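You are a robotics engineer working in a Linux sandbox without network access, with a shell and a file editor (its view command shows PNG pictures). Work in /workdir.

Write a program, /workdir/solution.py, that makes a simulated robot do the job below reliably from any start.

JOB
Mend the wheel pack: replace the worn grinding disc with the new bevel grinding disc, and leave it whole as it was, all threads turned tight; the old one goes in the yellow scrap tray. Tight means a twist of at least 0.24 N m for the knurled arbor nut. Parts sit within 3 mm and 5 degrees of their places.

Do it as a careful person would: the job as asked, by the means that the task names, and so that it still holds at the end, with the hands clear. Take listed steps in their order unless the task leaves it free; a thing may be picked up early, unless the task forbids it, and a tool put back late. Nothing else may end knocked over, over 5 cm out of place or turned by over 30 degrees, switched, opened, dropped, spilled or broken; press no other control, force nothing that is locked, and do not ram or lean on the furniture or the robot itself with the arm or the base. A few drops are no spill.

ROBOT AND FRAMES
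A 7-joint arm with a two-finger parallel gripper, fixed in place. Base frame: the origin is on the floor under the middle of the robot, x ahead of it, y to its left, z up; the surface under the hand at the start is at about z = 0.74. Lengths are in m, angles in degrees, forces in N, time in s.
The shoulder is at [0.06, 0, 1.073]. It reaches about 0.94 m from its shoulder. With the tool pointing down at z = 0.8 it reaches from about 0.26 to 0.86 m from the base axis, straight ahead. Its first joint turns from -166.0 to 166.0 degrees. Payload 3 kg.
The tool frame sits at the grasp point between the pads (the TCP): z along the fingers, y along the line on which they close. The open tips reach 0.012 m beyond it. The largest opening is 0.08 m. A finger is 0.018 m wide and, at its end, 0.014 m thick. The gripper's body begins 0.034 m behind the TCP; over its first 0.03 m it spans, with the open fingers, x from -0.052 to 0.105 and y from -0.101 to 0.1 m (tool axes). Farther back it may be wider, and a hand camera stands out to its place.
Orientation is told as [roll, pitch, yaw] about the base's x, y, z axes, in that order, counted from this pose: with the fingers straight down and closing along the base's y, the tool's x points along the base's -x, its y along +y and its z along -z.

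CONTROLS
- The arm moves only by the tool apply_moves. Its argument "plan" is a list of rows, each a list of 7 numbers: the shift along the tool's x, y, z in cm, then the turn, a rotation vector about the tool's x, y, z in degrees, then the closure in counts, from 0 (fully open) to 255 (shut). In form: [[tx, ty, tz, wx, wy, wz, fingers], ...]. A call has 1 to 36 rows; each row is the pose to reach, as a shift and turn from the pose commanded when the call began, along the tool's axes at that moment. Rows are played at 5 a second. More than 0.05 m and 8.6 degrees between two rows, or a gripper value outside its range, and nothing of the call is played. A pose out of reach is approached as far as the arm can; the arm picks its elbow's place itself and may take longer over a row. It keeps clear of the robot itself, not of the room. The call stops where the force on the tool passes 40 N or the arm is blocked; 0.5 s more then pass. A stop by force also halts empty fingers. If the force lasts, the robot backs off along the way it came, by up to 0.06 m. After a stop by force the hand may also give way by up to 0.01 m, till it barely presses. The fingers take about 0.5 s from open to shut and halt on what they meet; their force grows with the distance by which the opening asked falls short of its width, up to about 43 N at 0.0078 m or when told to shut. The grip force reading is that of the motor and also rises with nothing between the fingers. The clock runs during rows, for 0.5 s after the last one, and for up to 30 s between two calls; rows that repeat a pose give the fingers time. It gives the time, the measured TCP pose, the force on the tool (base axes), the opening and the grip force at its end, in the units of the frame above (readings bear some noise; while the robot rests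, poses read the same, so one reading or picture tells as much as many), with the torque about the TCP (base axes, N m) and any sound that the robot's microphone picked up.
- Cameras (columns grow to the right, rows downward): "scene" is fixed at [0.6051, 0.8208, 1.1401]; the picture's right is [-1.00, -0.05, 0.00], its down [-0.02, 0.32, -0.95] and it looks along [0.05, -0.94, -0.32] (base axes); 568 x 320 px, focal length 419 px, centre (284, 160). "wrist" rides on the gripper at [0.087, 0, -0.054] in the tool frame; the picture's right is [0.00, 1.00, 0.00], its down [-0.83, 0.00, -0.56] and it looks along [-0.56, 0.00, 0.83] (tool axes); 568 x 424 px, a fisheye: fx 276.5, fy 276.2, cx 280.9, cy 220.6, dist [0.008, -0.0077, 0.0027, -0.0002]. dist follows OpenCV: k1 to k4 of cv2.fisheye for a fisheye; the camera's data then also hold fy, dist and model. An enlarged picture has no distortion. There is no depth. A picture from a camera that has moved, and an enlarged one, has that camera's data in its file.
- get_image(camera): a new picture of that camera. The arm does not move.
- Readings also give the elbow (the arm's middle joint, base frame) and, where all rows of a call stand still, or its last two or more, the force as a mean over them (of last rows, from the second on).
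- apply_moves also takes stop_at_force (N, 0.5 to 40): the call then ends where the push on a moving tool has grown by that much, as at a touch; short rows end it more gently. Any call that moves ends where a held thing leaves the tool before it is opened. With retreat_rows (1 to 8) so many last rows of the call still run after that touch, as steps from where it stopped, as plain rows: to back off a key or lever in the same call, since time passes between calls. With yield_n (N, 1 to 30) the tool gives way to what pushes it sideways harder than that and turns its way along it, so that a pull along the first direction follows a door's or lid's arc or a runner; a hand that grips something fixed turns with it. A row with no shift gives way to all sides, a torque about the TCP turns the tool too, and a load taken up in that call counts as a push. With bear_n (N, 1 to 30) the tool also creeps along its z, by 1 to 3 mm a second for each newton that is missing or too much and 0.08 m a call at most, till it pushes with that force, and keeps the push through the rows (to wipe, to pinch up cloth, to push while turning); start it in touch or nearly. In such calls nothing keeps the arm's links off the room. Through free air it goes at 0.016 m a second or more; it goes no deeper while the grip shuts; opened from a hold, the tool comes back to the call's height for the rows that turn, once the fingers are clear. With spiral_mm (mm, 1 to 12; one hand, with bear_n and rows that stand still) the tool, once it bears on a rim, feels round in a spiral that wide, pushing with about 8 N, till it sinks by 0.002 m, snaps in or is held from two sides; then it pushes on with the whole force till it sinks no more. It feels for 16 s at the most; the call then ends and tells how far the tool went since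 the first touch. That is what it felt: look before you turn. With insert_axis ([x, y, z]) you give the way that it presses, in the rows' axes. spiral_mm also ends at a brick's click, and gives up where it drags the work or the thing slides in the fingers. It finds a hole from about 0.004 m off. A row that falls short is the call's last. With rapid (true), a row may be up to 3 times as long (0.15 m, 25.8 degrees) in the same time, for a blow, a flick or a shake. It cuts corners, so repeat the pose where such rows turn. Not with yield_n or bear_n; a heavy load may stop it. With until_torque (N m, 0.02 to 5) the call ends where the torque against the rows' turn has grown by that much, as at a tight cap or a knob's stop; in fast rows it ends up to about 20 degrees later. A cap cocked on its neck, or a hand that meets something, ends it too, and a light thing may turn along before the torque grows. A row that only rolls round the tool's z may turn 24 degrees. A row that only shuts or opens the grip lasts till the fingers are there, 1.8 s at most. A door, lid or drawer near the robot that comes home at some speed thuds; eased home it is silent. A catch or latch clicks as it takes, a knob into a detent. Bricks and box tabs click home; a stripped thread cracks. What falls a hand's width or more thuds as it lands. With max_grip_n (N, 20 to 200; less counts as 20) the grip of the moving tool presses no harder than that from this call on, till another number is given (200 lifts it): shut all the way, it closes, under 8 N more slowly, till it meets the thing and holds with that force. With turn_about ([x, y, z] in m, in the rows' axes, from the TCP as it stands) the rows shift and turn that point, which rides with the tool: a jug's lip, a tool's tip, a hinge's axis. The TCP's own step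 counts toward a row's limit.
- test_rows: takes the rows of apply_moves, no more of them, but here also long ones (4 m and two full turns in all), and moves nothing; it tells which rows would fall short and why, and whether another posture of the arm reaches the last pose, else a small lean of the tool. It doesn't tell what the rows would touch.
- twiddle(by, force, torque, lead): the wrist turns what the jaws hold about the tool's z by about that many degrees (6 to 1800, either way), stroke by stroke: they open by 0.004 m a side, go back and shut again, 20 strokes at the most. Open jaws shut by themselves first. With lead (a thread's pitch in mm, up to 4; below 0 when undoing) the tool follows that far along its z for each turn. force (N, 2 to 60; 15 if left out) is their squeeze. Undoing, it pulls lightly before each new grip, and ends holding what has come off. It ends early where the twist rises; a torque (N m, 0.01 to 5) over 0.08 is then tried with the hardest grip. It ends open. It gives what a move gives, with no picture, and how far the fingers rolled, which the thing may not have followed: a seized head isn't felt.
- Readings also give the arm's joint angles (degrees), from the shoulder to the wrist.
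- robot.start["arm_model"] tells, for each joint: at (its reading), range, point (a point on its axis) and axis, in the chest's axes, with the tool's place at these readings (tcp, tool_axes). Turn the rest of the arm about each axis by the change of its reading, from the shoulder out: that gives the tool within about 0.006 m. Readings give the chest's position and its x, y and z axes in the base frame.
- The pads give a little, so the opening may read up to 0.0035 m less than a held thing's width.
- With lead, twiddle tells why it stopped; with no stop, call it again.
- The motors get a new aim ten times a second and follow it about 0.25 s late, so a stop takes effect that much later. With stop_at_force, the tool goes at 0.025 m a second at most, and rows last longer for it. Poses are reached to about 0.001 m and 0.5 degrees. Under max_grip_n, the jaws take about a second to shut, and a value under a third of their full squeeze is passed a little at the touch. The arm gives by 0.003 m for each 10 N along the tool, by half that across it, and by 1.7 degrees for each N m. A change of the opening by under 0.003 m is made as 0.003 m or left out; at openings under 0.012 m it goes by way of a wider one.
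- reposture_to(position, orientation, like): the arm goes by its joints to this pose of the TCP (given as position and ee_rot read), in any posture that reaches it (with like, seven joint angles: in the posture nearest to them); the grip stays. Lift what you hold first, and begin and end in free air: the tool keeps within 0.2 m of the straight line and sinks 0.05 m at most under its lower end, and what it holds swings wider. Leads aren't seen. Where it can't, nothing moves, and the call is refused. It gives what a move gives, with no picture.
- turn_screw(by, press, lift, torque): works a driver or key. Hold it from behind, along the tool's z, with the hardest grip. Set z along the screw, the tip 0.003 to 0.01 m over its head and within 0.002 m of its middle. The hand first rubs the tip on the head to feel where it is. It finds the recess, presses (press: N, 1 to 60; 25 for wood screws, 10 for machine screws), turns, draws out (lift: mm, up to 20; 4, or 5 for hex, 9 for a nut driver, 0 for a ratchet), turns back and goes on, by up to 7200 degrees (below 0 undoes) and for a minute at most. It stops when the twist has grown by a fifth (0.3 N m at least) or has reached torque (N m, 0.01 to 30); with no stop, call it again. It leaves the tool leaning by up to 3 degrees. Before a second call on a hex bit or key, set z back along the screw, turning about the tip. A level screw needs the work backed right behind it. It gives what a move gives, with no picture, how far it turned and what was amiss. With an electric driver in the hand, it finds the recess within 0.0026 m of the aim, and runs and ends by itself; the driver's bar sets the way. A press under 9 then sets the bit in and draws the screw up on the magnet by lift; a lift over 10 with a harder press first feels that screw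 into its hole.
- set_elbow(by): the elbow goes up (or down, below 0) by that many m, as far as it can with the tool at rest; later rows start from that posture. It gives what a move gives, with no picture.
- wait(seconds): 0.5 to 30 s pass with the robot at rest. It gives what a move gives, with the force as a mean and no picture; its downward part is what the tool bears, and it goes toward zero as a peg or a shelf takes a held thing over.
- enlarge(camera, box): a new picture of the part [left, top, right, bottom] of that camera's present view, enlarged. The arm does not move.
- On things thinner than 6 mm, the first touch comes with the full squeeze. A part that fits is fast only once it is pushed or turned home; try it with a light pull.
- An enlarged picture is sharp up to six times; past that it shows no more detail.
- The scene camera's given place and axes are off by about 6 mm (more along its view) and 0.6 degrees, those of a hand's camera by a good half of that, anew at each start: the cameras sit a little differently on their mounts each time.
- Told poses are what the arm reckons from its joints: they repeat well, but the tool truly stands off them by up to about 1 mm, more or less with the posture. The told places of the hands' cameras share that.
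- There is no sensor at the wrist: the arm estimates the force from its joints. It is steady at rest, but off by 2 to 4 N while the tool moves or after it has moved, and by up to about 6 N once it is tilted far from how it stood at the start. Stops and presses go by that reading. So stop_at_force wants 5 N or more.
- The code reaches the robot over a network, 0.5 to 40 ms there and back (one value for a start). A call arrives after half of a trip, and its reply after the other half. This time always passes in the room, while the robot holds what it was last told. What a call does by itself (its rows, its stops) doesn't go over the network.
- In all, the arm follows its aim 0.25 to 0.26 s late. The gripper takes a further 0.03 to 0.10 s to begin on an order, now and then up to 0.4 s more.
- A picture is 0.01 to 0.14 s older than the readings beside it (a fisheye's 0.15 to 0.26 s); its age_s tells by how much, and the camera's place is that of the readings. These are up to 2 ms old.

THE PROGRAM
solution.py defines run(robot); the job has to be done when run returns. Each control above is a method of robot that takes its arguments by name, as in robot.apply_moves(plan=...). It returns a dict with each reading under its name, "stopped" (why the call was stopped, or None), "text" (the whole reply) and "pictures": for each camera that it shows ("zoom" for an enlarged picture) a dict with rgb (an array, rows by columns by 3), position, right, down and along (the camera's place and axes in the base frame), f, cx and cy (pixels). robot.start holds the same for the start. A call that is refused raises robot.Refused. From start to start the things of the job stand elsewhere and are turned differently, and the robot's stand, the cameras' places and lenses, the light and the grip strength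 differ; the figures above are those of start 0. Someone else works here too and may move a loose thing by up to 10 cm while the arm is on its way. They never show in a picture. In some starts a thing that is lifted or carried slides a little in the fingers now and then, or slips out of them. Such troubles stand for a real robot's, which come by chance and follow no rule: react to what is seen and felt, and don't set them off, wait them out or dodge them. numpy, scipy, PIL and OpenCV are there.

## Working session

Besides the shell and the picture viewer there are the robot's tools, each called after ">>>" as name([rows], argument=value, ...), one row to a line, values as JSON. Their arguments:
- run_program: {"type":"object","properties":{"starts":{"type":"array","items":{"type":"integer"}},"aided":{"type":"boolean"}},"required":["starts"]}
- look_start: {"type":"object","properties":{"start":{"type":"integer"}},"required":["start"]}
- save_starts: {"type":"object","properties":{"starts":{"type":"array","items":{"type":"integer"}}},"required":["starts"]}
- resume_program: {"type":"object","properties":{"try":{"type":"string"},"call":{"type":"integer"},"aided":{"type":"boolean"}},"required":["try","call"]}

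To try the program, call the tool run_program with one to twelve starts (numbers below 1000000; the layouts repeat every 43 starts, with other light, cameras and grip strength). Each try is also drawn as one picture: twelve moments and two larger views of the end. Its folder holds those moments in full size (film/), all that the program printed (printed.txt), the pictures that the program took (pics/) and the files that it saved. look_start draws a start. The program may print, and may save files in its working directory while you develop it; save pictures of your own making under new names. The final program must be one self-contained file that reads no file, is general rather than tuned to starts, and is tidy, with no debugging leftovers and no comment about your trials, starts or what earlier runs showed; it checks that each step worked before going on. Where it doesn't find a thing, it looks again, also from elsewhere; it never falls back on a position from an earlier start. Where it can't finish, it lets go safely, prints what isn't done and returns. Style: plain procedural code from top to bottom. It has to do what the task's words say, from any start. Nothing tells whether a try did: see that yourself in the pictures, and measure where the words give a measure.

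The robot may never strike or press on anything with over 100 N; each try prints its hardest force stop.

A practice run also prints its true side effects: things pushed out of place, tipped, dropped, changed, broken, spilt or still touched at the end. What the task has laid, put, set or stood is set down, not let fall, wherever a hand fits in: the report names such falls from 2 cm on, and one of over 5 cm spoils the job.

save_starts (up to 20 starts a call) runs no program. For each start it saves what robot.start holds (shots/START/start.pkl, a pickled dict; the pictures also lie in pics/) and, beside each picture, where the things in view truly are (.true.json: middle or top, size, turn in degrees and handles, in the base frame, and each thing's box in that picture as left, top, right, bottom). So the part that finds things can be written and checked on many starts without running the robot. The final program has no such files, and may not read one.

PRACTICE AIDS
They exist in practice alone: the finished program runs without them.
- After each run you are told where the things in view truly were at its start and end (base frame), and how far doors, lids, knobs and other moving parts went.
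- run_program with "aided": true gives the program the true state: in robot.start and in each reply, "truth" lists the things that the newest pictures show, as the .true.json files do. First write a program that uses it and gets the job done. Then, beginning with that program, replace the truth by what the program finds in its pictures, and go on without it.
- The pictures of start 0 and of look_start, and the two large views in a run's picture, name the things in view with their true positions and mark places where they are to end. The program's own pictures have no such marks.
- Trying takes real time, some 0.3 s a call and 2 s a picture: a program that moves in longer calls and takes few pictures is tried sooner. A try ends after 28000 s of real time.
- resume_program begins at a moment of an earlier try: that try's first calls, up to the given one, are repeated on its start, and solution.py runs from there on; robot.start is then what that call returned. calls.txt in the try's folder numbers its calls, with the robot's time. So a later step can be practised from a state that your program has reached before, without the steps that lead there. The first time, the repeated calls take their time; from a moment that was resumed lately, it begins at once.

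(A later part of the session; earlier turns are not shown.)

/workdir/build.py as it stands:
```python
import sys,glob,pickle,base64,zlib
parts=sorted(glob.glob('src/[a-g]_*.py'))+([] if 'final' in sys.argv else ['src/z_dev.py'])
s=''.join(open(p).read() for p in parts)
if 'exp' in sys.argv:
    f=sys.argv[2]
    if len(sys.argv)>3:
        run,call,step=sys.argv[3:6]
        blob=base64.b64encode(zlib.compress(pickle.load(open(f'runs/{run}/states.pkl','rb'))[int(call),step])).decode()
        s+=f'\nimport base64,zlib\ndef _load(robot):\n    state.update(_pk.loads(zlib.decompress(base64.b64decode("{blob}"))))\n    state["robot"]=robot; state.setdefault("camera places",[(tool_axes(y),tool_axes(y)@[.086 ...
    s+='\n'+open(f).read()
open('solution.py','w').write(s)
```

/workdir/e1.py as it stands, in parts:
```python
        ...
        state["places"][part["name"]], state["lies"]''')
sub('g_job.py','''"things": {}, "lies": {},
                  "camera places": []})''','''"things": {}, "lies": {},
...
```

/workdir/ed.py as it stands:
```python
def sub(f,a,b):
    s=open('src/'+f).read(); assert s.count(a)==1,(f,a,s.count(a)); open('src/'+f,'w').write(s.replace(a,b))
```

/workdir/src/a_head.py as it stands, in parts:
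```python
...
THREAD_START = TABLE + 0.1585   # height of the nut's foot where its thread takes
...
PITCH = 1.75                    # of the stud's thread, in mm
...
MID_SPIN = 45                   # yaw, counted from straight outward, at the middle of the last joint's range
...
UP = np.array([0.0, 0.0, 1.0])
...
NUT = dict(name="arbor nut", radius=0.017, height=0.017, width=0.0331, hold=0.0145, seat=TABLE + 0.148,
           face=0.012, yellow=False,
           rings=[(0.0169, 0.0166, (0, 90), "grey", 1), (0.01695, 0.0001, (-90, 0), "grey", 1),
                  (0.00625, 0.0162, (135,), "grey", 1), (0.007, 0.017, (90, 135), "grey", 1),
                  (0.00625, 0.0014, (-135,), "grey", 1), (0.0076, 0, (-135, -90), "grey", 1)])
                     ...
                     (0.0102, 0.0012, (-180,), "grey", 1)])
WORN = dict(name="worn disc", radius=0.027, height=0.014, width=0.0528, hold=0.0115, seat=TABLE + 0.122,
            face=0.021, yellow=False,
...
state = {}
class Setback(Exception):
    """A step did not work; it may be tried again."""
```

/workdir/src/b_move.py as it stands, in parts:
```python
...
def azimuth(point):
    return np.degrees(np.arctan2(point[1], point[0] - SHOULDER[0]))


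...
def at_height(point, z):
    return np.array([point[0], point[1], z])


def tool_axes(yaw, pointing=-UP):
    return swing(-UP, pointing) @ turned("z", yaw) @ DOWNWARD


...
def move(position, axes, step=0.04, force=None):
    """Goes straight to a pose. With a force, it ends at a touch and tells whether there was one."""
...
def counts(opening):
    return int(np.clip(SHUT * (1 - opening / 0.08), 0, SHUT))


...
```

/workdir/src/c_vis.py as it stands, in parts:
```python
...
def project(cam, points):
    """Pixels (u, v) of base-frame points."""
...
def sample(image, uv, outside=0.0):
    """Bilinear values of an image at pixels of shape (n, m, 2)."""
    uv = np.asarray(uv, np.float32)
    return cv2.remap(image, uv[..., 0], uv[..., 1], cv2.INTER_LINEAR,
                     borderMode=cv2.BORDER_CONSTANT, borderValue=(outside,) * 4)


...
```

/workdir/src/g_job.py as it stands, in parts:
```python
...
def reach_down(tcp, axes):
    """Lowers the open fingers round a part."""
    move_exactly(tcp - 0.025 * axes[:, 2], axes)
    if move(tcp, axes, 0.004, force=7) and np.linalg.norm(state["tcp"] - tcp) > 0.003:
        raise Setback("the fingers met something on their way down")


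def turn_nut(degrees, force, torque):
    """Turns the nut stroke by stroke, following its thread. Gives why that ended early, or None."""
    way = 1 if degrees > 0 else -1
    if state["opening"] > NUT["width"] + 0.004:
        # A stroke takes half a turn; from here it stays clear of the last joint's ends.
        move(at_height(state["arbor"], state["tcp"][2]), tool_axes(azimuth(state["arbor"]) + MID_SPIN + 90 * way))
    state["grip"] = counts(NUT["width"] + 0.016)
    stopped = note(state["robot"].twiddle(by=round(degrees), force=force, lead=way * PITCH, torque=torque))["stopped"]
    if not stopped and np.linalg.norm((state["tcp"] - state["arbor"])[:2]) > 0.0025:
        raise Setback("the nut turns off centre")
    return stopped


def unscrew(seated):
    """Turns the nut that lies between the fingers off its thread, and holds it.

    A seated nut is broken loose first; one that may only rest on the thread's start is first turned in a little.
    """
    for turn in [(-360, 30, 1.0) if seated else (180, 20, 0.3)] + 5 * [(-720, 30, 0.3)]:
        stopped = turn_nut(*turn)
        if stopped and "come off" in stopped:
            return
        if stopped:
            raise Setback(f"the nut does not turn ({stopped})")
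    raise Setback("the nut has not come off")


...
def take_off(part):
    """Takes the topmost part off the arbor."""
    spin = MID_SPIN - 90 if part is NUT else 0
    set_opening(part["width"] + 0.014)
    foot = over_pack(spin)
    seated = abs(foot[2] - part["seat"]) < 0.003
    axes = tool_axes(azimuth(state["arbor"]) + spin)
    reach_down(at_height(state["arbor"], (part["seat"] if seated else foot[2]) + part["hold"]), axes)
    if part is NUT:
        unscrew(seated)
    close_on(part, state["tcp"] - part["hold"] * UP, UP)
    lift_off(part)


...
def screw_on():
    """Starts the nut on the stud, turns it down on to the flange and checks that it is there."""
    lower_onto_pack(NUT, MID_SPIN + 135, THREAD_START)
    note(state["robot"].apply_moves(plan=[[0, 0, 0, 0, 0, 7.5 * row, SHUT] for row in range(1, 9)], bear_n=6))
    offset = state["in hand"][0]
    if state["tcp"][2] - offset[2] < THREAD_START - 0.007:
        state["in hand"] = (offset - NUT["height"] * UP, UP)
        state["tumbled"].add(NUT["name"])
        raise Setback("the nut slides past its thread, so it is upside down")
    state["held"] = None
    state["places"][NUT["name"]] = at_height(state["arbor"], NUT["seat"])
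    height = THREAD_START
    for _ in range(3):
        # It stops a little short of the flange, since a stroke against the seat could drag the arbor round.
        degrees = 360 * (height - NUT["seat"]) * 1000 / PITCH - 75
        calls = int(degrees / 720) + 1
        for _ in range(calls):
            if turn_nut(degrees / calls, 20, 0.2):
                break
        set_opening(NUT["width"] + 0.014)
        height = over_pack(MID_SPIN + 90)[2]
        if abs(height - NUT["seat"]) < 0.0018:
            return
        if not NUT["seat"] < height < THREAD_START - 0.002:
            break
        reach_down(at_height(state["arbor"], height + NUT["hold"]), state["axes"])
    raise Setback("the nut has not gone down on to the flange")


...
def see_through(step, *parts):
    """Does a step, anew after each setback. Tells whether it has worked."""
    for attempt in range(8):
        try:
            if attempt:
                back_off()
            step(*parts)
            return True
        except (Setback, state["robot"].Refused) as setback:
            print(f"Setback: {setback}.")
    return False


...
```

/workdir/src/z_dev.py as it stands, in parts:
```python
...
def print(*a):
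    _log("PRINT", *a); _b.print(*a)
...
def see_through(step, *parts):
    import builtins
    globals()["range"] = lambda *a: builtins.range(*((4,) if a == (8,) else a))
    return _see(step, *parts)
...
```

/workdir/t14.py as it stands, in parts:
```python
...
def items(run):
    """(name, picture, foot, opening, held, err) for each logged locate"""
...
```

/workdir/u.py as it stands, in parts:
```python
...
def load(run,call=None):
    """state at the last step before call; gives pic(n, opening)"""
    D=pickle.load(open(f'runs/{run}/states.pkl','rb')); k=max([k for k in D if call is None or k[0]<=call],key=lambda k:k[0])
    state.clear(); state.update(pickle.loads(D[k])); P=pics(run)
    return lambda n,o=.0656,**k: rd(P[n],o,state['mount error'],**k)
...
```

```bash
cd /workdir && for s in 118 119; do echo == $s; awk '/STEP lay_aside/{n++} n>=1&&n<=2' runs/045_start$s/log.txt | grep -v -E "test_rows|match_sides|get_image|enlarge" | sed -E 's/ j \[[^]]*\] e-?[0-9.]+//' | cut -c1-230 | head -32; done; awk '/STEP screw_on/,/STEP check_result/' runs/045_start119/log.txt | grep -E "twiddle|STEP|PRINT|over_pack" | sed -E 's/ j \[[^]]*\] e-?[0-9.]+//' | cut -c1-200; cat tt.py; python tt.py 045
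```

```text
== 118
STEP lay_aside ['arbor nut'] call 25
STEP take_off ['arbor nut'] call 25
    26 t31 mv1 g104  [0.6638, 0.3764, 0.9456] [0.0, -0.3, -13.0] F [0.7, -0.3, -1.5] Tz -0.1 o 0.047  
  > locate ('arbor nut', [0.6634, 0.377, 0.8881], 'tilt 0.0 share 1.00', 'tint', True) 0.0s
  > over_pack ([0.6634, 0.377, 0.8881], [0.6635, 0.377, 0.74], [-0.8, -0.9, 0.0]) 0.1s
    29 t32 mv1 g104  [0.6631, 0.3769, 0.9276] [-0.3, 0.2, -13.0] F [0.0, 0.0, -0.1] Tz 0.07 o 0.047  
    30 t34 mv7 g104 7 [0.6632, 0.3769, 0.9023] [0.2, 0.1, -13.0] F [-0.9, -0.1, 0.8] Tz 0.14 o 0.047  
    31 t35 mv1 g104  [0.6632, 0.3769, 0.9026] [0.1, -0.4, -13.0] F [-0.6, -0.6, -0.3] Tz 0.09 o 0.047  
    32 t59 twiddle {'by': -360, 'force': 30, 'lead': -1.75, 'torque': 1.0} [0.663, 0.3766, 0.9037] [-0.2, 0.3, 167.2] F [-1.0, -0.6, -1.7] o 0.0517 -360.0 None
    33 t64 mv22 g98  [0.6632, 0.3769, 0.9042] [0.2, -0.2, 8.3] F [-0.6, -0.3, -1.1] Tz 0.04 o 0.0486  
    34 t65 mv3 g98  [0.6637, 0.3773, 0.9036] [0.0, 0.2, -12.9] F [-1.2, -0.4, -2.1] Tz -0.01 o 0.0486  
    35 t117 twiddle {'by': -720, 'force': 30, 'lead': -1.75, 'torque': 0.3} [0.6634, 0.3767, 0.9071] [0.5, 0.3, 167.8] F [-0.4, 0.1, -1.5] o 0.0517 -720.0 None
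    36 t122 mv22 g98  [0.6637, 0.3768, 0.9076] [0.2, 0.0, 8.7] F [-0.3, -0.8, 1.3] Tz 0.0 o 0.0486  
    37 t123 mv3 g98  [0.6634, 0.3769, 0.9061] [-0.2, -0.1, -13.3] F [-0.5, -0.1, -1.7] Tz 0.13 o 0.0486  
    38 t175 twiddle {'by': -720, 'force': 30, 'lead': -1.75, 'torque': 0.3} [0.6634, 0.3772, 0.91] [-0.1, 0.9, 167.1] F [1.1, 1.0, -0.5] o 0.0517 -720.0 None
    39 t180 mv22 g98  [0.6636, 0.3761, 0.91] [0.2, -0.2, 8.3] F [1.1, 0.7, -0.7] Tz 0.0 o 0.0486  
    40 t181 mv3 g98  [0.6637, 0.3769, 0.9101] [-0.1, 0.0, -13.0] F [0.7, 0.0, -0.3] Tz 0.06 o 0.0486  
    41 t225 twiddle {'by': -720, 'force': 30, 'lead': -1.75, 'torque': 0.3} [0.6632, 0.3766, 0.9124] [0.0, 0.2, 97.3] F [0.5, 0.9, -0.8] o 0.0517 -451.0 the twist at the wrist rose to the torque asked for
PRINT Setback: the nut does not turn (the twist at the wrist rose to the torque asked for).
STEP back_off [] call 41
    42 t225 mv1 g90  [0.6632, 0.3766, 0.9124] [0.0, 0.2, 97.3] F [0.4, 0.8, -0.8] Tz 0.0 o 0.0517  
    43 t227 mv4 g90  [0.6627, 0.3768, 0.9452] [0.0, 0.2, 97.3] F [-1.3, 0.0, -1.9] Tz -0.18 o 0.0517  
STEP lay_aside ['arbor nut'] call 43
STEP take_off ['arbor nut'] call 43
    44 t228 mv1 g104  [0.6627, 0.3768, 0.9453] [0.0, 0.2, 97.3] F [-1.4, 0.0, -2.0] Tz -0.17 o 0.0477  
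    45 t231 mv15 g104  [0.6641, 0.3766, 0.9448] [0.1, 0.2, -13.0] F [-1.4, 1.5, -0.3] Tz 0.01 o 0.0477  
  > locate ('arbor nut', [0.6654, 0.3764, 0.8965], 'tilt 0.0 share 0.72', 'tint', True) 0.0s
  > locate ('arbor nut', [0.6633, 0.3768, 0.8982], 'tilt 0.0 share 1.00', 'tint', True) 0.0s
  > over_pack ([0.6633, 0.3768, 0.8982], [0.6633, 0.3768, 0.74], [-0.8, -0.9, 0.0]) 0.1s
    48 t233 mv1 g104  [0.6632, 0.3768, 0.938] [-0.1, -0.3, -12.8] F [-1.1, 0.3, 1.1] Tz 0.02 o 0.0477  
    49 t235 mv7 g104 7 [0.6633, 0.3773, 0.9125] [0.1, 0.2, -13.3] F [0.4, -0.4, 0.3] Tz -0.02 o 0.0477  
    50 t240 mv22 g104  [0.6634, 0.3766, 0.9123] [0.1, 0.1, 145.5] F [-0.9, 0.5, -1.3] Tz -0.02 o 0.0477  
== 119
STEP lay_aside ['arbor nut'] call 26
STEP take_off ['arbor nut'] call 26
    27 t31 mv1 g104  [0.5141, 0.5796, 0.9454] [0.0, 0.0, 7.3] F [1.0, 1.4, -0.3] Tz -0.07 o 0.0469  
    28 t32 mv1 g104  [0.5175, 0.5752, 0.9448] [-0.1, 0.0, 6.5] F [1.0, 1.0, -0.7] Tz -0.02 o 0.0469  
    29 t33 set_elbow {'by': 0.3} [0.5172, 0.5755, 0.945] [-0.1, -0.1, 6.5] F [1.7, 0.7, 0.7] o 0.0469 None None
  > locate ('arbor nut', [0.518, 0.5761, 0.8871], 'tilt 0.0 share 1.00', 'tint', True) 0.0s
  > over_pack ([0.518, 0.5761, 0.8871], [0.5173, 0.576, 0.74], [0.2, -0.8, 0.0]) 0.1s
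    32 t35 mv1 g104  [0.5175, 0.5755, 0.9283] [0.0, 0.0, 6.5] F [0.5, -0.2, -0.6] Tz -0.01 o 0.0469  
    33 t35 mv1 g104  [0.5175, 0.5762, 0.9263] [-0.1, 0.0, 6.5] F [-0.1, 0.4, -0.1] Tz -0.05 o 0.0469  
    34 t37 mv6 g104 7 [0.5168, 0.5763, 0.9025] [0.0, 0.0, 6.5] F [1.8, -0.4, -0.2] Tz 0.04 o 0.0469  
    35 t38 mv1 g104  [0.5171, 0.5761, 0.9026] [0.0, 0.0, 6.5] F [1.6, -0.3, -0.2] Tz 0.03 o 0.0469  
    36 t62 twiddle {'by': -360, 'force': 30, 'lead': -1.75, 'torque': 1.0} [0.5174, 0.5765, 0.906] [0.5, -0.1, -173.1] F [-0.3, -0.5, -1.1] o 0.0514 -360.0 None
    37 t67 mv22 g98  [0.5172, 0.576, 0.9056] [0.0, 0.2, 27.9] F [-0.6, 0.1, -0.1] Tz -0.07 o 0.0486  
    38 t68 mv3 g98  [0.5173, 0.5763, 0.9058] [-0.1, -0.1, 6.6] F [-0.4, 0.2, -0.3] Tz -0.08 o 0.0486  
    39 t121 twiddle {'by': -720, 'force': 30, 'lead': -1.75, 'torque': 0.3} [0.5169, 0.5764, 0.912] [-0.5, 0.1, -172.8] F [0.6, 0.6, -1.0] o 0.0514 -720.0 None
    40 t126 mv22 g98  [0.5179, 0.5757, 0.9122] [0.0, -0.3, 27.8] F [-0.2, 0.2, -0.8] Tz -0.06 o 0.0483  
    41 t127 mv3 g98  [0.5176, 0.5756, 0.9119] [0.0, 0.3, 6.9] F [0.5, 0.4, -0.4] Tz 0.03 o 0.0483  
    42 t180 twiddle {'by': -720, 'force': 30, 'lead': -1.75, 'torque': 0.3} [0.5184, 0.5767, 0.918] [1.0, -0.6, -173.1] F [0.2, 0.0, 0.0] o 0.0514 -720.0 None
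    43 t184 mv22 g98  [0.5171, 0.5759, 0.9181] [0.1, 0.3, 28.0] F [0.4, 0.5, 0.2] Tz -0.03 o 0.0483  
    44 t186 mv3 g98  [0.518, 0.5761, 0.9186] [-0.1, 0.0, 6.7] F [1.2, -0.2, -0.6] Tz -0.02 o 0.0483  
    45 t229 twiddle {'by': -720, 'force': 30, 'lead': -1.75, 'torque': 0.3} [0.5175, 0.5769, 0.9223] [-0.5, 0.3, 102.7] F [1.5, 0.8, 0.3] o 0.0518 -448.0 the twist at the wrist rose to the torque asked for
PRINT Setback: the nut does not turn (the twist at the wrist rose to the torque asked for).
STEP back_off [] call 45
    46 t230 mv1 g89  [0.5175, 0.5769, 0.9223] [-0.5, 0.3, 102.7] F [1.5, 0.9, 0.3] Tz -0.02 o 0.0518  
    47 t231 mv3 g89  [0.5177, 0.5765, 0.9448] [-0.5, 0.3, 102.6] F [0.9, 0.4, -0.5] Tz -0.09 o 0.0518  
STEP lay_aside ['arbor nut'] call 47
STEP take_off ['arbor nut'] call 47
    48 t232 mv1 g104  [0.5177, 0.5765, 0.9448] [-0.5, 0.3, 102.6] F [0.7, 0.3, -0.4] Tz -0.02 o 0.0476  
    49 t235 mv13 g104  [0.5167, 0.5766, 0.9449] [0.0, 0.1, 6.6] F [1.6, -0.5, -0.3] Tz 0.0 o 0.0476  
  > locate ('arbor nut', [0.5212, 0.5765, 0.8958], 'tilt 0.0 share 0.73', 'tint', True) 0.0s
  > locate ('arbor nut', [0.5189, 0.5762, 0.8975], 'tilt 0.0 share 0.99', 'tint', True) 0.0s
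  > over_pack ([0.5189, 0.5762, 0.8975], [0.5189, 0.5762, 0.74], [0.2, -0.8, 0.0]) 0.1s
STEP screw_on [] call 191
STEP pick_up ['arbor nut'] call 191
PRINT Setback: the arbor nut is no longer where it was.
STEP back_off [] call 201
STEP screw_on [] call 203
STEP pick_up ['arbor nut'] call 203
  > over_pack ([0.5171, 0.5752, 0.8757], [0.5172, 0.5753, 0.74], [0.2, -0.8, 0.0]) 0.1s
    246 t537 twiddle {'by': 695, 'force': 20, 'lead': 1.75, 'torque': 0.2} [0.5178, 0.5759, 0.9071] [-0.1, -0.3, 16.4] F [1.1, -0.4, -0.8] o 0.0511 695.0 None
    249 t585 twiddle {'by': 695, 'force': 20, 'lead': 1.75, 'torque': 0.2} [0.5176, 0.576, 0.9008] [0.2, 0.1, 31.3] F [1.1, 0.5, 0.2] o 0.0514 695.0 None
    251 t638 twiddle {'by': 695, 'force': 20, 'lead': 1.75, 'torque': 0.2} [0.5177, 0.5759, 0.8982] [-0.2, 0.1, 31.0] F [1.5, 0.1, 0.3] o 0.0504 695.0 None
  > over_pack ([0.5182, 0.5761, 0.8897], [0.5169, 0.5759, 0.74], [0.2, -0.8, 0.0]) 0.1s
STEP tighten [] call 257
  > over_pack ([0.5181, 0.5755, 0.8898], [0.5167, 0.5759, 0.74], [0.2, -0.8, 0.0]) 0.1s
PRINT Setback: the nut is not tight yet.
STEP back_off [] call 352
STEP tighten [] call 353
  > over_pack ([0.5169, 0.5758, 0.8882], [0.5168, 0.5758, 0.74], [0.2, -0.8, 0.0]) 0.1s
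PRINT The nut is tight: 0.67 N m.
STEP check_result [] call 430
import re,sys,glob
for run in sorted(glob.glob(f'runs/{sys.argv[1]}*')):
    L=open(run+'/log.txt').read()
    if 'STEP tighten' not in L: continue
    tw=[l for l in L.split('\n') if 'twiddle' in l][-1]
    T=L[L.index('STEP tighten'):].split('STEP check')[0]
    r=re.findall(r'mv1 g(\d+) +\[.*?\] \[.*?, .*?, (.*?)\] F .*? Tz (\S+) o (\S+)',T)
    s='';p=None
    for g,y,t,o in r:
        if (g=='255')!=p: s+=' |'+y+': '; p=g=='255'
        s+='%d '%round(100*float(t))
    print(run[9:],s,re.findall(r'tight: (\S+)',T),tw.split()[-12:][0:3])
start112  |-172.1: 11 -4 12 13 14 12 13 9  |153.1: 9 8 8 23 18 31 17 14 20 28 13 29 33 22 24 23 22 49 43 39 53 45 59 49 36 60 58  |101.2: 6  ['0.45'] ['0.051', 'j', '[44,']
start113  |-169.6: 11 23 20 19 11 17 16 17  |155.1: 20 24 21 25 24 21 16 34 25 28 35 38 45 41 35 44 60 40 39 40 39 44 56 73 61  |107.2: 13  ['0.44'] ['0.0508', 'j', '[41,']
start114  |-160.8: -5 -9 -2 -7 -9 -15 -1  |164.6: 2 -6 -2 3 -2 21 17 1 13 20 -4 9 19 1 17 8 -1 10 32 20 5 49 33 32 49 -4 22 33 34 16 12 16 13 22 11 -5 -1 8 -23 -16 -2 30  |82.4: -13  ['0.37'] ['0.0507', 'j', '[57,']
start115  |-162.5: -20 11 5 12 2 -7 4  |162.7: -8 0 -15 16 10 7 10 -8 3 12 -7 17 20 18 19 30 27 36 30 43 29 27 65 46  |116.8: -5  ['0.42'] ['0.0507', 'j', '[56,']
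start116  |-179.5: 2 2 6 11 5 -6 -2  |145.3: 3 5 -2 -5 -13 -5 22 20 23 12 21 31 18 13 28 34 7 31 36 32 55 60  |103.2: -4  ['0.55'] ['0.0512', 'j', '[40,']
start117  |179.0: 1 -3 20 8 8 2 3  |143.9: 2 7 9 13 10 6 12 17 19 11 4 21 4 21 16 32 21 18 14 16 18 32 11 11 4 38 22 50 27 52 15 65 48 40 44 58 56  |72.1: 6  ['0.48'] ['0.0518', 'j', '[38,']
start118  |166.8: -1 -12 -9 2 3 5 4 4  |131.7: 0 4 5 -1 -3 10 7 7 5 11 18 24 19 25 22 34 31 34 33 27 39 59 34 46 28 37 26 30 31 20 25 21 11 11 -2 -3 26 33 28 51 60  |51.7: 2  ['0.56'] ['0.051', 'j', '[28,']
start119  |-173.3: -11 -3 13 9 0 -14 -5 -2  |151.8: 2 6 -1 -5 -5 3 4 -1 -13 4 -7 -2 3 0 -3 -1 -4 -9 -9 -2 3 -1 6 -10 -7 -12 0 -8 3 3 0 6 7 -3 2 -4 9 10 -1 -2 -1 2 0 1 1 2 10 -3 10 -4 1 -7 1 2 -5 6 13 2 9 8 -5 -3 -5 5 -1 3 3 5 -4 5 -2 -1 -2 4 8 -3 1 2 9 10 0  |-8.2: 1 -8 -8 0 4 -4 4 11 8 4 2  |151.4: 1 2 3 0 0 0 -6 -7 6 8 5 3 6 3 14 11 0 2 -5 6 -12 1 6 -4 -3 1 16 14 -6 11 0 7 15 11 9 8 21 11 11 15 5 -1 21 17 9 17 18 31 28 27 37 44 28 38 47 32 13 19 30 41 54 71  |29.6: -5  ['0.67'] ['0.0504', 'j', '[45,']
start120  |-178.1: -5 1 3 16 10 5 7 12  |147.0: 16 15 12 15 12 20 20 22 26 22 15 12 25 19 21 19 30 20 15 17 33 31 13 8 9 2 5 6 28 14 24 18 46 27 32 47 43 46 49 48 54 61  |64.9: 14  ['0.47'] ['0.0517', 'j', '[40,']
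start122  |-171.8: 0 -3 0 -9 -10 9 9  |152.9: 0 0 10 15 12 20 13 10 17 8 22 24 16 20 20 23 22 34 35 25 34 30 27 8 14 9 -5 2 30 32 30 37 31 35 80 37  |82.9: -3  ['0.37'] ['0.0518', 'j', '[50,']
start123  |-176.6: 4 8 6 6 6 5 11 14  |148.2: 18 29 25 26 21 22 24 28 27 29 23 24 28 15 25 31 43 28 26 52 36 40 44 52 49  |100.4: -2  ['0.43'] ['0.0508', 'j', '[42,']
```

```bash
cd /workdir && for s in 114 116 117 122; do echo == $s; grep -E "measure_hold|> sight \(|PRINT|STEP (mount|scrap|screw)" runs/045_start$s/log.txt | cut -c1-120; done; ls runs/045_start112
```

```text
== 114
  > sight ([0.1, -0.0, 13.2], [-0.6, 0.1]) 0.1s
  > measure_hold ([0.0, 0.0, 13.3], [-0.0, -0.0], np.True_) 0.1s
PRINT Setback: the clamp flange slipped out of the fingers.
  > sight ([-0.3, 0.1, 12.8], [-0.5, 0.2]) 0.1s
  > measure_hold ([0.0, 0.0, 12.5], [-0.0, -0.0], np.True_) 0.1s
STEP scrap ['worn disc'] call 113
  > sight ([0.1, 0.2, 10.7], [0.1, 0.6]) 0.1s
  > measure_hold ([0.0, 0.0, 10.7], [-0.0, -0.0], np.True_) 0.1s
STEP mount ['new disc'] call 139
  > sight ([2.1, 0.1, 14.4], [-14.7, 0.1]) 0.1s
  > measure_hold ([2.0, 0.1, 14.6], [-14.7, 0.1], False) 0.1s
  > sight ([2.1, -0.2, 14.3], [-14.6, 0.1]) 0.1s
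  > measure_hold ([2.1, -0.2, 14.3], [-14.6, 0.1], False) 0.1s
PRINT Setback: the new disc sat askew in the fingers.
STEP mount ['new disc'] call 175
  > sight ([0.3, 0.0, 12.8], [0.2, 0.2]) 0.1s
  > measure_hold ([0.0, 0.0, 13.2], [-0.0, -0.0], np.True_) 0.1s
  > sight ([-0.0, -0.1, 13.0], [0.5, 0.1]) 0.1s
  > measure_hold ([0.0, 0.0, 13.1], [-0.0, -0.0], np.True_) 0.1s
STEP mount ['clamp flange'] call 205
  > sight ([0.1, -0.2, 13.1], [-0.2, 0.1]) 0.1s
  > measure_hold ([0.0, 0.0, 12.9], [-0.0, -0.0], np.True_) 0.1s
  > sight ([0.5, 0.0, 13.0], [-0.3, 0.0]) 0.2s
  > measure_hold ([0.0, 0.0, 13.4], [-0.0, -0.0], np.True_) 0.2s
STEP screw_on [] call 235
  > sight ([0.4, 0.3, 13.4], [-0.2, 0.0]) 0.1s
  > measure_hold ([0.0, 0.0, 13.9], [-0.0, -0.0], np.True_) 0.1s
  > sight ([0.2, -0.2, 16.5], [0.1, 0.4]) 0.1s
  > measure_hold ([0.0, 0.0, 16.5], [-0.0, -0.0], np.True_) 0.1s
PRINT The nut is tight: 0.37 N m.
PRINT The wheel pack is mended.
== 116
  > sight ([-0.8, -0.0, 14.6], [-0.2, -0.1]) 0.1s
  > measure_hold ([0.0, 0.0, 14.0], [-0.0, -0.0], np.True_) 0.1s
  > sight ([0.9, -0.1, 12.9], [-0.1, -0.5]) 0.1s
  > measure_hold ([0.0, 0.0, 13.5], [-0.0, -0.0], np.True_) 0.1s
STEP scrap ['worn disc'] call 85
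  > sight ([0.6, -0.4, 10.8], [0.7, 0.1]) 0.1s
  > measure_hold ([0.0, 0.0, 11.2], [-0.0, -0.0], np.True_) 0.1s
STEP mount ['new disc'] call 110
  > sight ([4.4, 0.3, 21.3], [-24.1, -0.3]) 0.1s
  > measure_hold ([4.4, 0.3, 21.3], [-24.1, -0.2], False) 0.1s
  > sight ([4.5, 0.4, 21.0], [-24.3, -0.3]) 0.1s
  > measure_hold ([4.5, 0.4, 21.0], [-24.3, -0.3], False) 0.1s
PRINT Setback: the new disc sat askew in the fingers.
STEP mount ['new disc'] call 148
  > sight ([0.8, 0.0, 13.0], [0.3, -0.3]) 0.1s
  > measure_hold ([0.0, 0.0, 13.5], [-0.0, -0.0], np.True_) 0.1s
  > sight ([1.0, 0.1, 13.1], [0.4, -0.3]) 0.1s
  > measure_hold ([0.0, 0.0, 13.8], [-0.0, -0.0], np.True_) 0.1s
STEP mount ['clamp flange'] call 178
  > sight ([0.6, -0.2, 12.7], [-0.0, -0.0]) 0.2s
  > measure_hold ([0.0, 0.0, 12.5], [-0.0, -0.0], np.True_) 0.2s
  > sight ([0.6, 0.0, 12.9], [-0.0, -0.2]) 0.2s
  > measure_hold ([0.0, 0.0, 13.4], [-0.0, -0.0], np.True_) 0.2s
STEP screw_on [] call 207
  > sight ([-0.1, 0.1, 14.0], [0.4, -0.0]) 0.1s
  > measure_hold ([0.0, 0.0, 14.0], [-0.0, -0.0], np.True_) 0.1s
  > sight ([-0.2, -0.2, 14.3], [0.3, 0.1]) 0.2s
  > measure_hold ([0.0, 0.0, 14.2], [-0.0, -0.0], np.True_) 0.2s
PRINT The nut is tight: 0.55 N m.
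PRINT The wheel pack is mended.
== 117
  > sight ([-0.1, -0.1, 17.2], [0.1, 0.0]) 0.2s
  > measure_hold ([0.0, 0.0, 17.2], [-0.0, -0.0], np.True_) 0.2s
  > sight ([-0.0, 0.0, 16.3], [-0.0, -0.1]) 0.2s
  > measure_hold ([0.0, 0.0, 16.3], [-0.0, -0.0], np.True_) 0.2s
STEP scrap ['worn disc'] call 89
  > sight ([0.9, 0.2, 11.2], [0.2, -0.3]) 0.1s
  > measure_hold ([0.0, 0.0, 11.8], [-0.0, -0.0], np.True_) 0.1s
STEP mount ['new disc'] call 114
  > sight ([0.5, 0.1, 13.4], [0.2, -0.2]) 0.1s
  > measure_hold ([0.0, 0.0, 13.4], [-0.0, -0.0], np.True_) 0.1s
  > sight ([0.4, 0.1, 13.2], [0.1, -0.1]) 0.1s
  > measure_hold ([0.0, 0.0, 13.6], [-0.0, -0.0], np.True_) 0.1s
STEP mount ['clamp flange'] call 146
  > sight ([0.3, 0.1, 12.9], [0.0, 0.2]) 0.3s
  > measure_hold ([0.0, 0.0, 12.6], [-0.0, -0.0], np.True_) 0.3s
  > sight ([0.4, 0.0, 18.3], [-0.3, -0.2]) 0.3s
  > measure_hold ([0.0, 0.0, 18.5], [-0.0, -0.0], np.False_) 0.3s
  > sight ([0.2, -0.0, 18.1], [-0.3, -0.1]) 0.3s
  > measure_hold ([0.0, 0.0, 18.2], [-0.0, -0.0], np.True_) 0.3s
PRINT Setback: the clamp flange sat askew in the fingers.
STEP mount ['clamp flange'] call 186
  > sight ([0.4, -0.0, 13.2], [-0.3, -0.0]) 0.2s
  > measure_hold ([0.0, 0.0, 13.5], [-0.0, -0.0], np.True_) 0.2s
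  > sight ([0.6, 0.4, 18.6], [-0.3, -0.2]) 0.2s
  > measure_hold ([0.0, 0.0, 19.0], [-0.0, -0.0], np.False_) 0.2s
  > sight ([0.3, -0.0, 18.4], [-0.3, -0.1]) 0.2s
  > measure_hold ([0.0, 0.0, 18.6], [-0.0, -0.0], np.False_) 0.2s
PRINT Setback: the clamp flange sat askew in the fingers.
STEP mount ['clamp flange'] call 224
  > sight ([-0.1, 0.1, 13.3], [0.0, -0.4]) 0.2s
  > measure_hold ([0.0, 0.0, 13.3], [-0.0, -0.0], np.True_) 0.2s
  > sight ([0.1, 0.0, 13.5], [0.0, -0.4]) 0.2s
  > measure_hold ([0.0, 0.0, 13.4], [-0.0, -0.0], np.True_) 0.2s
STEP screw_on [] call 253
  > sight ([-0.9, 0.2, 14.3], [0.8, 0.3]) 0.1s
  > measure_hold ([0.0, 0.0, 13.8], [-0.0, -0.0], np.True_) 0.1s
  > sight ([-0.7, -0.2, 14.6], [0.9, 0.8]) 0.2s
  > measure_hold ([0.0, 0.0, 14.1], [-0.0, -0.0], np.True_) 0.2s
PRINT The nut is tight: 0.48 N m.
PRINT The wheel pack is mended.
== 122
  > sight ([-0.3, -0.2, 14.3], [0.5, -0.2]) 0.1s
  > measure_hold ([0.0, 0.0, 14.2], [-0.0, -0.0], np.True_) 0.1s
  > sight ([0.0, 0.1, 13.3], [0.1, -0.2]) 0.3s
  > measure_hold ([0.0, 0.0, 13.2], [-0.0, -0.0], np.True_) 0.3s
STEP scrap ['worn disc'] call 86
  > sight ([0.2, -0.1, 10.6], [0.6, -0.1]) 0.1s
  > measure_hold ([0.0, 0.0, 10.8], [-0.0, -0.0], np.True_) 0.1s
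STEP mount ['new disc'] call 111
  > sight ([-0.2, 0.0, 14.1], [0.7, -0.5]) 0.1s
  > measure_hold ([0.0, 0.0, 14.1], [-0.0, -0.0], np.True_) 0.1s
PRINT Setback: the new disc slipped out of the fingers.
STEP mount ['new disc'] call 133
  > sight ([1.4, 0.1, 14.7], [-4.2, 0.1]) 0.1s
  > measure_hold ([1.5, -0.2, 15.1], [-3.8, 0.2], False) 0.1s
  > sight ([1.2, -0.1, 14.7], [-4.2, 0.1]) 0.1s
  > measure_hold ([1.2, -0.1, 14.7], [-4.2, 0.1], False) 0.1s
PRINT Setback: the new disc sat askew in the fingers.
STEP mount ['new disc'] call 168
  > sight ([-0.2, -0.3, 12.8], [0.5, -0.0]) 0.1s
  > measure_hold ([0.0, 0.0, 12.2], [-0.0, -0.0], np.True_) 0.1s
  > sight ([-0.2, 0.2, 12.8], [0.6, -0.1]) 0.1s
  > measure_hold ([0.0, 0.0, 12.8], [-0.0, -0.0], np.True_) 0.1s
STEP mount ['clamp flange'] call 198
  > sight ([-0.4, 0.2, 13.5], [0.1, -0.2]) 0.1s
  > measure_hold ([0.0, 0.0, 12.2], [-0.0, -0.0], np.True_) 0.1s
  > sight ([-0.4, -0.1, 13.5], [0.1, -0.2]) 0.2s
  > measure_hold ([0.0, 0.0, 13.3], [-0.0, -0.0], np.True_) 0.2s
STEP screw_on [] call 228
PRINT Setback: the arbor nut slipped out of the fingers.
STEP screw_on [] call 244
  > sight ([0.2, -0.2, 14.2], [0.8, 0.0]) 0.1s
  > measure_hold ([0.0, 0.0, 14.2], [-0.0, -0.0], np.True_) 0.1s
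  > sight ([0.4, -0.5, 14.7], [0.5, 0.2]) 0.2s
  > measure_hold ([0.0, 0.0, 15.0], [-0.0, -0.0], np.True_) 0.2s
PRINT The nut is tight: 0.37 N m.
PRINT The wheel pack is mended.
calls.txt
film
film.png
log.txt
pics
printed.txt
solution.py
states.pkl
```

```bash
cd /workdir && cat > e2.py <<'EOF'
from ed import sub
sub('g_job.py','''    way = 1 if degrees > 0 else -1
    if state["opening"] > NUT["width"] + 0.004:
        # A stroke takes half a turn; from here it stays clear of the last joint's ends.
        move(at_height(state["arbor"], state["tcp"][2]), tool_axes(azimuth(state["arbor"]) + MID_SPIN + 90 * way))
    state["grip"] = counts(NUT["width"] + 0.016)
''','''    way, arbor, height = 1 if degrees > 0 else -1, state["arbor"], state["places"][NUT["name"]][2]
    if state["opening"] > NUT["width"] + 0.004:
        # A stroke takes half a turn; from here it stays clear of the last joint's ends.
        move(at_height(arbor, height + NUT["hold"] + 0.001), tool_axes(azimuth(arbor) + MID_SPIN + 90 * way))
    height = np.clip(height - degrees / 360 * PITCH / 1000, NUT["seat"], THREAD_START)
    state["places"][NUT["name"]] = at_height(arbor, height)
    state["grip"] = counts(NUT["width"] + 0.016)
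''')
sub('g_job.py','''np.linalg.norm((state["tcp"] - state["arbor"])[:2]) > 0.0025:
        raise Setback("the nut turns''','''np.linalg.norm((state["tcp"] - arbor)[:2]) > 0.0025:
        raise Setback("the nut turns''')
sub('g_job.py','5 * [(-720, 30, 0.3)]','5 * [(-720, 30, 0.45)]')
sub('g_job.py','''    axes = tool_axes(azimuth(state["arbor"]) + spin)
    reach_down(at_height(state["arbor"], (part["seat"] if seated else foot[2]) + part["hold"]), axes)
''','''    state["places"][part["name"]] = at_height(state["arbor"], part["seat"] if seated else foot[2])
    reach_down(state["places"][part["name"]] + part["hold"] * UP, tool_axes(azimuth(state["arbor"]) + spin))
''')
sub('g_job.py','''    state["places"][NUT["name"]] = at_height(state["arbor"], NUT["seat"])
    height = THREAD_START
    for _ in range(3):
''','''    height = THREAD_START
    for _ in range(3):
        state["places"][NUT["name"]] = at_height(state["arbor"], height)
''')
sub('g_job.py','calls = int(degrees / 720) + 1','calls = int(degrees / 540) + 1')
sub('a_head.py','width=0.0528, hold=0.0115,','width=0.0528, hold=0.013,')
sub('g_job.py','for attempt in range(8):','for attempt in range(12):')
sub('z_dev.py','((4,) if a == (8,) else a)','((7,) if a == (12,) else a)')
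EOF
python e2.py; grep -n "range(12)" src/*.py; cat x4.py; cat u.py | head -60; grep "STEP" runs/045_start112/log.txt
```

```text
src/g_job.py:297:    for attempt in range(12):
def drop(part,dx,dy,z):
    see_through(fetch,part); measure_hold(part)
    if angle_between(state["in hand"][1],-UP)>20: see_through(lay_aside,part); see_through(fetch,part)
    axes=tool_axes(azimuth(state["arbor"]))
    travel(at_height(state["arbor"],CRUISE)+axes@(dx/1000,dy/1000,0),axes); move_exactly(at_height(state["arbor"],z)+axes@(dx/1000,dy/1000,0),axes)
    _log("PUT DROP",part["name"],dx,dy,z)
    set_opening(part["width"]+.012); state["robot"].wait(seconds=1.5)
    state["held"]=None; state["places"][part["name"]], state["lies"][part["name"]] = at_height(state["tcp"], TABLE), UP
    back_off()
    move(at_height(state["arbor"],.955),axes); close_view(at_height(state["arbor"],.89),.05); _log("SNAP",part["name"],"|",dx,dy,z)
def _run(robot):
    _load(robot)
    for part,drops in ((NUT,PLAN[2]),):
        for d in drops:
            drop(part,*d)
            if not see_through(fetch,part): return
        if not see_through(*((screw_on,) if part is NUT else (mount,part))): return
PLAN=[[],[],[(0,0,.945),(2,1,.945),(-4,0,.93),(0,8,.93),(3,-5,.93)]]
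exec(open('t10.py').read())
import os
def pics(run):
    L=open(f'runs/{run}/log.txt').read().split('\n'); out={}
    for kind,key in (('zoom',' enlarge '),('wrist',' get_image wrist')):
        zs=sorted(glob.glob(f'runs/{run}/pics/*{kind}.png'),key=lambda f:int(os.path.basename(f).split('_')[0])); ns=[int(l.split()[0]) for l in L if key in l]
        out.update(zip(ns[::-1],zs[::-1]))
    return out
def load(run,call=None):
    """state at the last step before call; gives pic(n, opening)"""
    D=pickle.load(open(f'runs/{run}/states.pkl','rb')); k=max([k for k in D if call is None or k[0]<=call],key=lambda k:k[0])
    state.clear(); state.update(pickle.loads(D[k])); P=pics(run)
    return lambda n,o=.0656,**k: rd(P[n],o,state['mount error'],**k)
import re
def locs(run):
    """logged locate results with picture, opening, mount error"""
    L=open(f'runs/{run}/log.txt').read().split('\n'); P=pics(run); o=.08; err=np.zeros(6); out=[]; n=0; g=0; off=np.zeros(3)
    for i,l in enumerate(L):
        if ' enlarge ' in l: n=int(l.split()[0])
        m=re.search(r' o ([\d.]+) ',l)
        if m: o=float(m[1])
        m=re.search(r' g(\d+) ',l)
        if m: g=int(m[1])
        if '> calibrate' in l: err=np.array(eval(l[l.index('('):l.rindex(')')+1])[0])
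        if '> locate' in l:
            v=eval(l[l.index('('):l.rindex(')')+1]); out.append(dict(n=n,name=v[0],f=P[n],foot=np.array(v[1]),o=o,err=err,share=float(v[2].split()[-1]),tilt=float(v[2].split()[1]),shut=g==255,next=L[i+1].strip()))
    return out
def crop(c,p,r,size=400,gamma=.55):
    u,v=project(c,p); r=c['f']*r/np.linalg.norm(p-c['position']); h=size/2
    im=cv2.warpAffine(c['rgb'][:,:,::-1],np.array([[h/r,0,h-u*h/r],[0,h/r,h-v*h/r]]),(size,size),flags=cv2.INTER_CUBIC)
    return np.ascontiguousarray(np.uint8(255*(im/255.)**gamma))
STEP survey [] call 0
STEP lay_aside ['arbor nut'] call 25
STEP take_off ['arbor nut'] call 25
STEP lay_aside ['clamp flange'] call 60
STEP take_off ['clamp flange'] call 60
STEP scrap ['worn disc'] call 85
STEP take_off ['worn disc'] call 85
STEP mount ['new disc'] call 110
STEP pick_up ['new disc'] call 110
STEP mount ['clamp flange'] call 140
STEP pick_up ['clamp flange'] call 140
STEP screw_on [] call 169
STEP pick_up ['arbor nut'] call 169
STEP tighten [] call 209
STEP check_result [] call 250
```

```bash
cd /workdir && python build.py && python -c "import solution" && ls runs/045_start112/pics | head -30 && python - <<'EOF'
import cv2,glob
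fs=sorted(glob.glob('runs/045_start112/pics/*wrist.png'))
ims=[cv2.imread(f) for f in fs[1:3]]
import numpy as np
im=np.hstack(ims); cv2.imwrite('v/a.png',cv2.resize(im,None,fx=1.3,fy=1.3,interpolation=cv2.INTER_CUBIC))
EOF
```

```text
000_scene.json
000_scene.png
000_wrist.json
000_wrist.png
002_wrist.json
002_wrist.png
005_wrist.json
005_wrist.png
009_wrist.json
009_wrist.png
012_wrist.json
012_wrist.png
015_zoom.json
015_zoom.png
018_zoom.json
018_zoom.png
022_zoom.json
022_zoom.png
025_zoom.json
025_zoom.png
029_zoom.json
029_zoom.png
034_zoom.json
034_zoom.png
059_wrist.json
059_wrist.png
061_zoom.json
061_zoom.png
071_zoom.json
071_zoom.png
```

View /workdir/runs/045_start121/film.png

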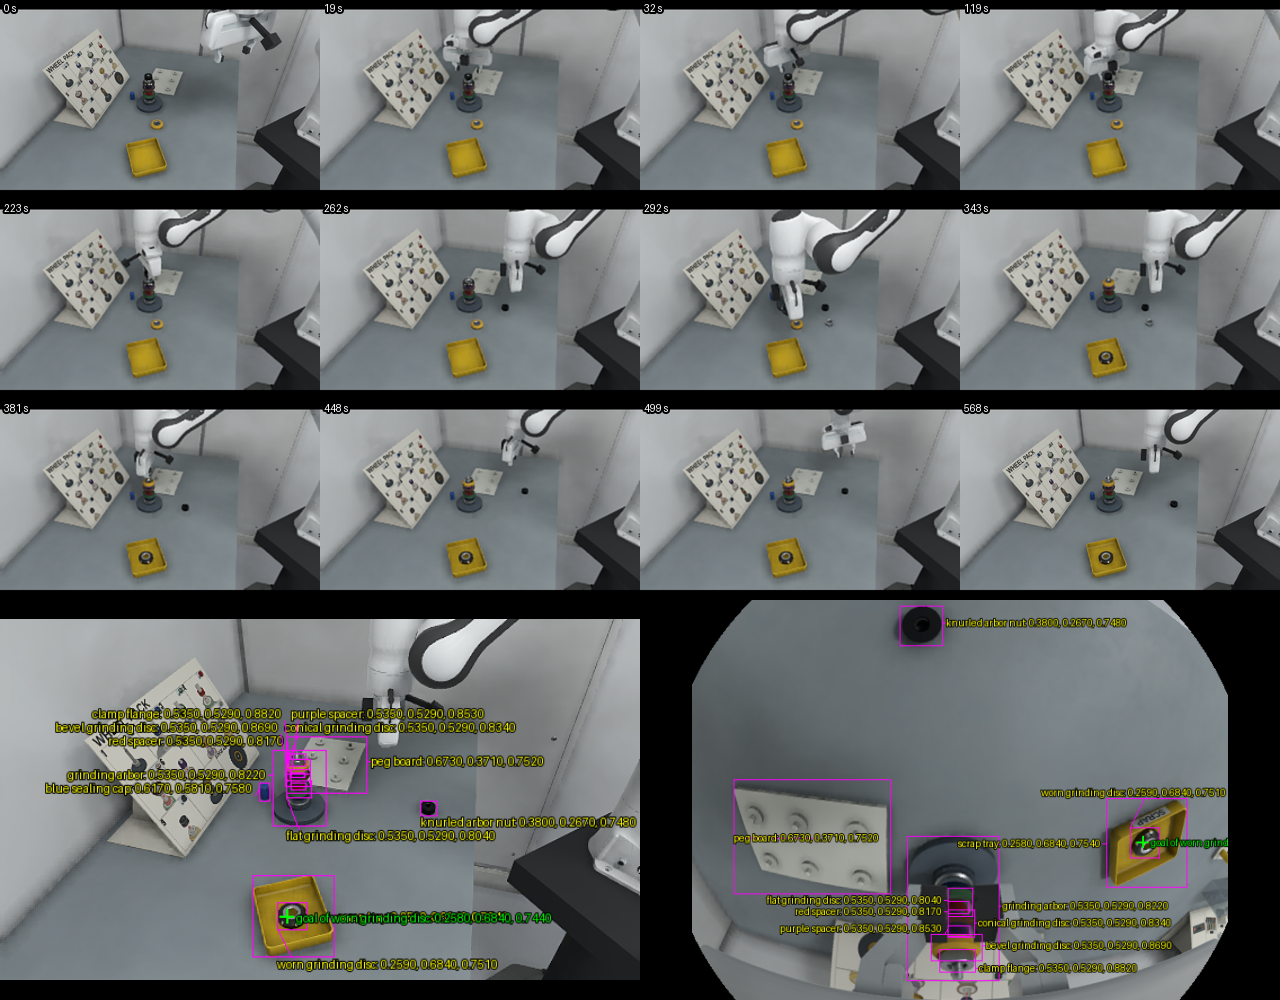

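```bash
cd /workdir && cat > sl.py <<'EOF'
import re,glob,sys,numpy as np
for run in sorted(glob.glob('runs/0[1-9]*')):
    try: L=open(run+'/log.txt').read().split('\n')
    except: continue
    for i,l in enumerate(L):
        if 'slipped out' in l and 'PRINT' in l:
            name=l.split('the ')[1].split(' slipped')[0]
            k=i-1
            while not re.search(r'\[(\S+), (\S+), (\S+)\] \[(\S+), (\S+), (\S+)\] F',L[k]): k-=1
            m=re.search(r'\[(\S+), (\S+), (\S+)\] \[(\S+), (\S+), (\S+)\] F',L[k]); p=np.array([float(x) for x in m.groups()])
            q=None
            for j in range(i+1,len(L)):
                if '> locate' in L[j] and name in L[j]:
                    v=eval(L[j][L[j].index('('):L[j].rindex(')')+1]); q=v
                if '> plan_grip' in L[j] or 'STEP take_off' in L[j]: break
                if 'PRINT' in L[j]: q=None; break
            print(run[5:],name[:9].ljust(9),p[:3].round(2),'lean %d'%np.hypot(*p[3:5]), 'LOST' if q is None else ('-> %s d=%.2f %s'%(np.round(q[1],2),np.hypot(*(np.array(q[1])-p[:3])[:2]),q[2][:10])))
EOF
python sl.py
```

```text
017_start1 arbor nut [0.44 0.48 1.02] lean 0 -> [0.45 0.48 0.74] d=0.01 tilt 1.3 s
017_start1 arbor nut [0.45 0.48 0.89] lean 0 -> [0.51 0.42 0.74] d=0.09 tilt 4.3 s
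017_start6 clamp fla [0.35 0.44 0.94] lean 0 -> [0.49 0.37 0.74] d=0.16 tilt 0.1 s
024_start17 clamp fla [0.46 0.52 0.88] lean 0 -> [0.45 0.53 0.74] d=0.01 tilt 0.3 s
042_start105 arbor nut [0.4  0.26 0.95] lean 16 -> [0.37 0.26 0.74] d=0.02 tilt 2.4 s
042_start105 arbor nut [0.38 0.26 0.94] lean 0 -> [0.45 0.03 0.74] d=0.24 tilt 2.0 s
042_start105 arbor nut [0.38 0.27 0.8 ] lean 55 LOST
042_start106 arbor nut [0.37 0.45 0.94] lean 0 -> [0.37 0.46 0.74] d=0.01 tilt 1.7 s
042_start106 arbor nut [0.36 0.44 0.81] lean 0 -> [0.36 0.44 0.75] d=0.01 tilt 90.5 
042_start106 arbor nut [0.36 0.44 0.94] lean 0 LOST
042_start108 clamp fla [0.63 0.53 0.92] lean 0 -> [0.63 0.53 0.88] d=0.00 tilt 0.4 s
042_start109 arbor nut [0.3  0.44 0.8 ] lean 0 -> [0.32 0.43 0.74] d=0.02 tilt 1.7 s
042_start109 arbor nut [0.32 0.43 0.8 ] lean 0 -> [0.32 0.43 0.74] d=0.00 tilt 1.9 s
042_start110 new disc  [0.38 0.41 0.8 ] lean 0 -> [0.4  0.4  0.74] d=0.02 tilt 0.4 s
042_start110 new disc  [0.4 0.4 0.8] lean 0 -> [0.4  0.4  0.74] d=0.00 tilt 0.4 s
044_start106 clamp fla [0.46 0.58 0.91] lean 0 -> [0.46 0.58 0.88] d=0.00 tilt 0.4 s
044_start106 worn disc [0.46 0.58 0.92] lean 0 -> [0.46 0.58 0.86] d=0.00 tilt 0.4 s
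045_start114 clamp fla [0.29 0.48 0.94] lean 0 -> [0.55 0.35 0.74] d=0.29 tilt 0.4 s
045_start115 arbor nut [0.29 0.44 0.83] lean 0 -> [0.29 0.44 0.74] d=0.01 tilt 1.7 s
045_start115 arbor nut [0.29 0.44 0.95] lean 0 -> [0.29 0.44 0.74] d=0.00 tilt 1.7 s
045_start115 new disc  [0.59 0.57 0.9 ] lean 16 -> [0.59 0.57 0.75] d=0.00 tilt 9.7 s
045_start115 new disc  [0.58 0.58 0.81] lean 9 -> [0.58 0.57 0.74] d=0.01 tilt 8.8 s
045_start115 clamp fla [0.21 0.49 0.88] lean 0 -> [0.2  0.5  0.74] d=0.01 tilt 0.2 s
045_start121 arbor nut [0.42 0.4  0.93] lean 0 -> [0.5  0.32 0.74] d=0.11 tilt 1.7 s
045_start121 arbor nut [0.5  0.33 0.95] lean 24 -> [0.48 0.24 0.74] d=0.09 tilt 4.3 s
045_start121 arbor nut [0.52 0.24 0.95] lean 32 -> [0.58 0.11 0.76] d=0.15 tilt 177.5
045_start121 arbor nut [0.43 0.37 0.94] lean 2 LOST
045_start122 new disc  [0.76 0.36 0.91] lean 15 -> [0.78 0.35 0.74] d=0.02 tilt 0.6 s
045_start122 arbor nut [0.44 0.5  0.8 ] lean 0 -> [0.44 0.5  0.74] d=0.00 tilt 2.0 s
045_start123 worn disc [0.43 0.6  0.97] lean 0 -> [0.47 0.56 0.75] d=0.06 tilt 25.0 
```

```bash
cd /workdir && cat > t32.py <<'EOF'
exec(open('u.py').read())
import json
ims=[]
for run in sorted(glob.glob('runs/045_*')):
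    j=json.load(open(run+'/pics/000_scene.json')); 
    c={k:(np.array(v) if isinstance(v,list) else v) for k,v in j.items()}; c['rgb']=cv2.imread(run+'/pics/000_scene.png')
    if not ims: print(j.keys())
    t=np.arange(-.6,.6,.004); g=np.stack(np.broadcast_arrays(.45+t[None,:],.35-t[:,None],.74),-1)
    c.setdefault('f',c.get('focal'))
    im=sample(c['rgb'],project(c,g)).copy()
    L=open(run+'/log.txt').read()
    P=lambda x,y:(int((x-.45+.6)/.004),int((.35+.6-y)/.004))
    for m in re.findall(r'plan_release \(\[(\S+), (\S+), ',L): cv2.circle(im,P(*map(float,m)),3,(0,0,255),-1)
    cv2.circle(im,P(0,0),5,(0,255,0),-1); cv2.putText(im,run[-3:],(5,15),0,.5,(255,255,0))
    for x in np.arange(0,1.01,.1): cv2.line(im,P(x,-.25),P(x,-.22),(255,255,255))
    ims.append(im)
cv2.imwrite('v/a.png',np.vstack([np.hstack(ims[i:i+4]) for i in (0,4,8)]))
EOF
python t32.py
```

```text
dict_keys(['position', 'right', 'down', 'along', 'f', 'cx', 'cy', 'age_s'])
```

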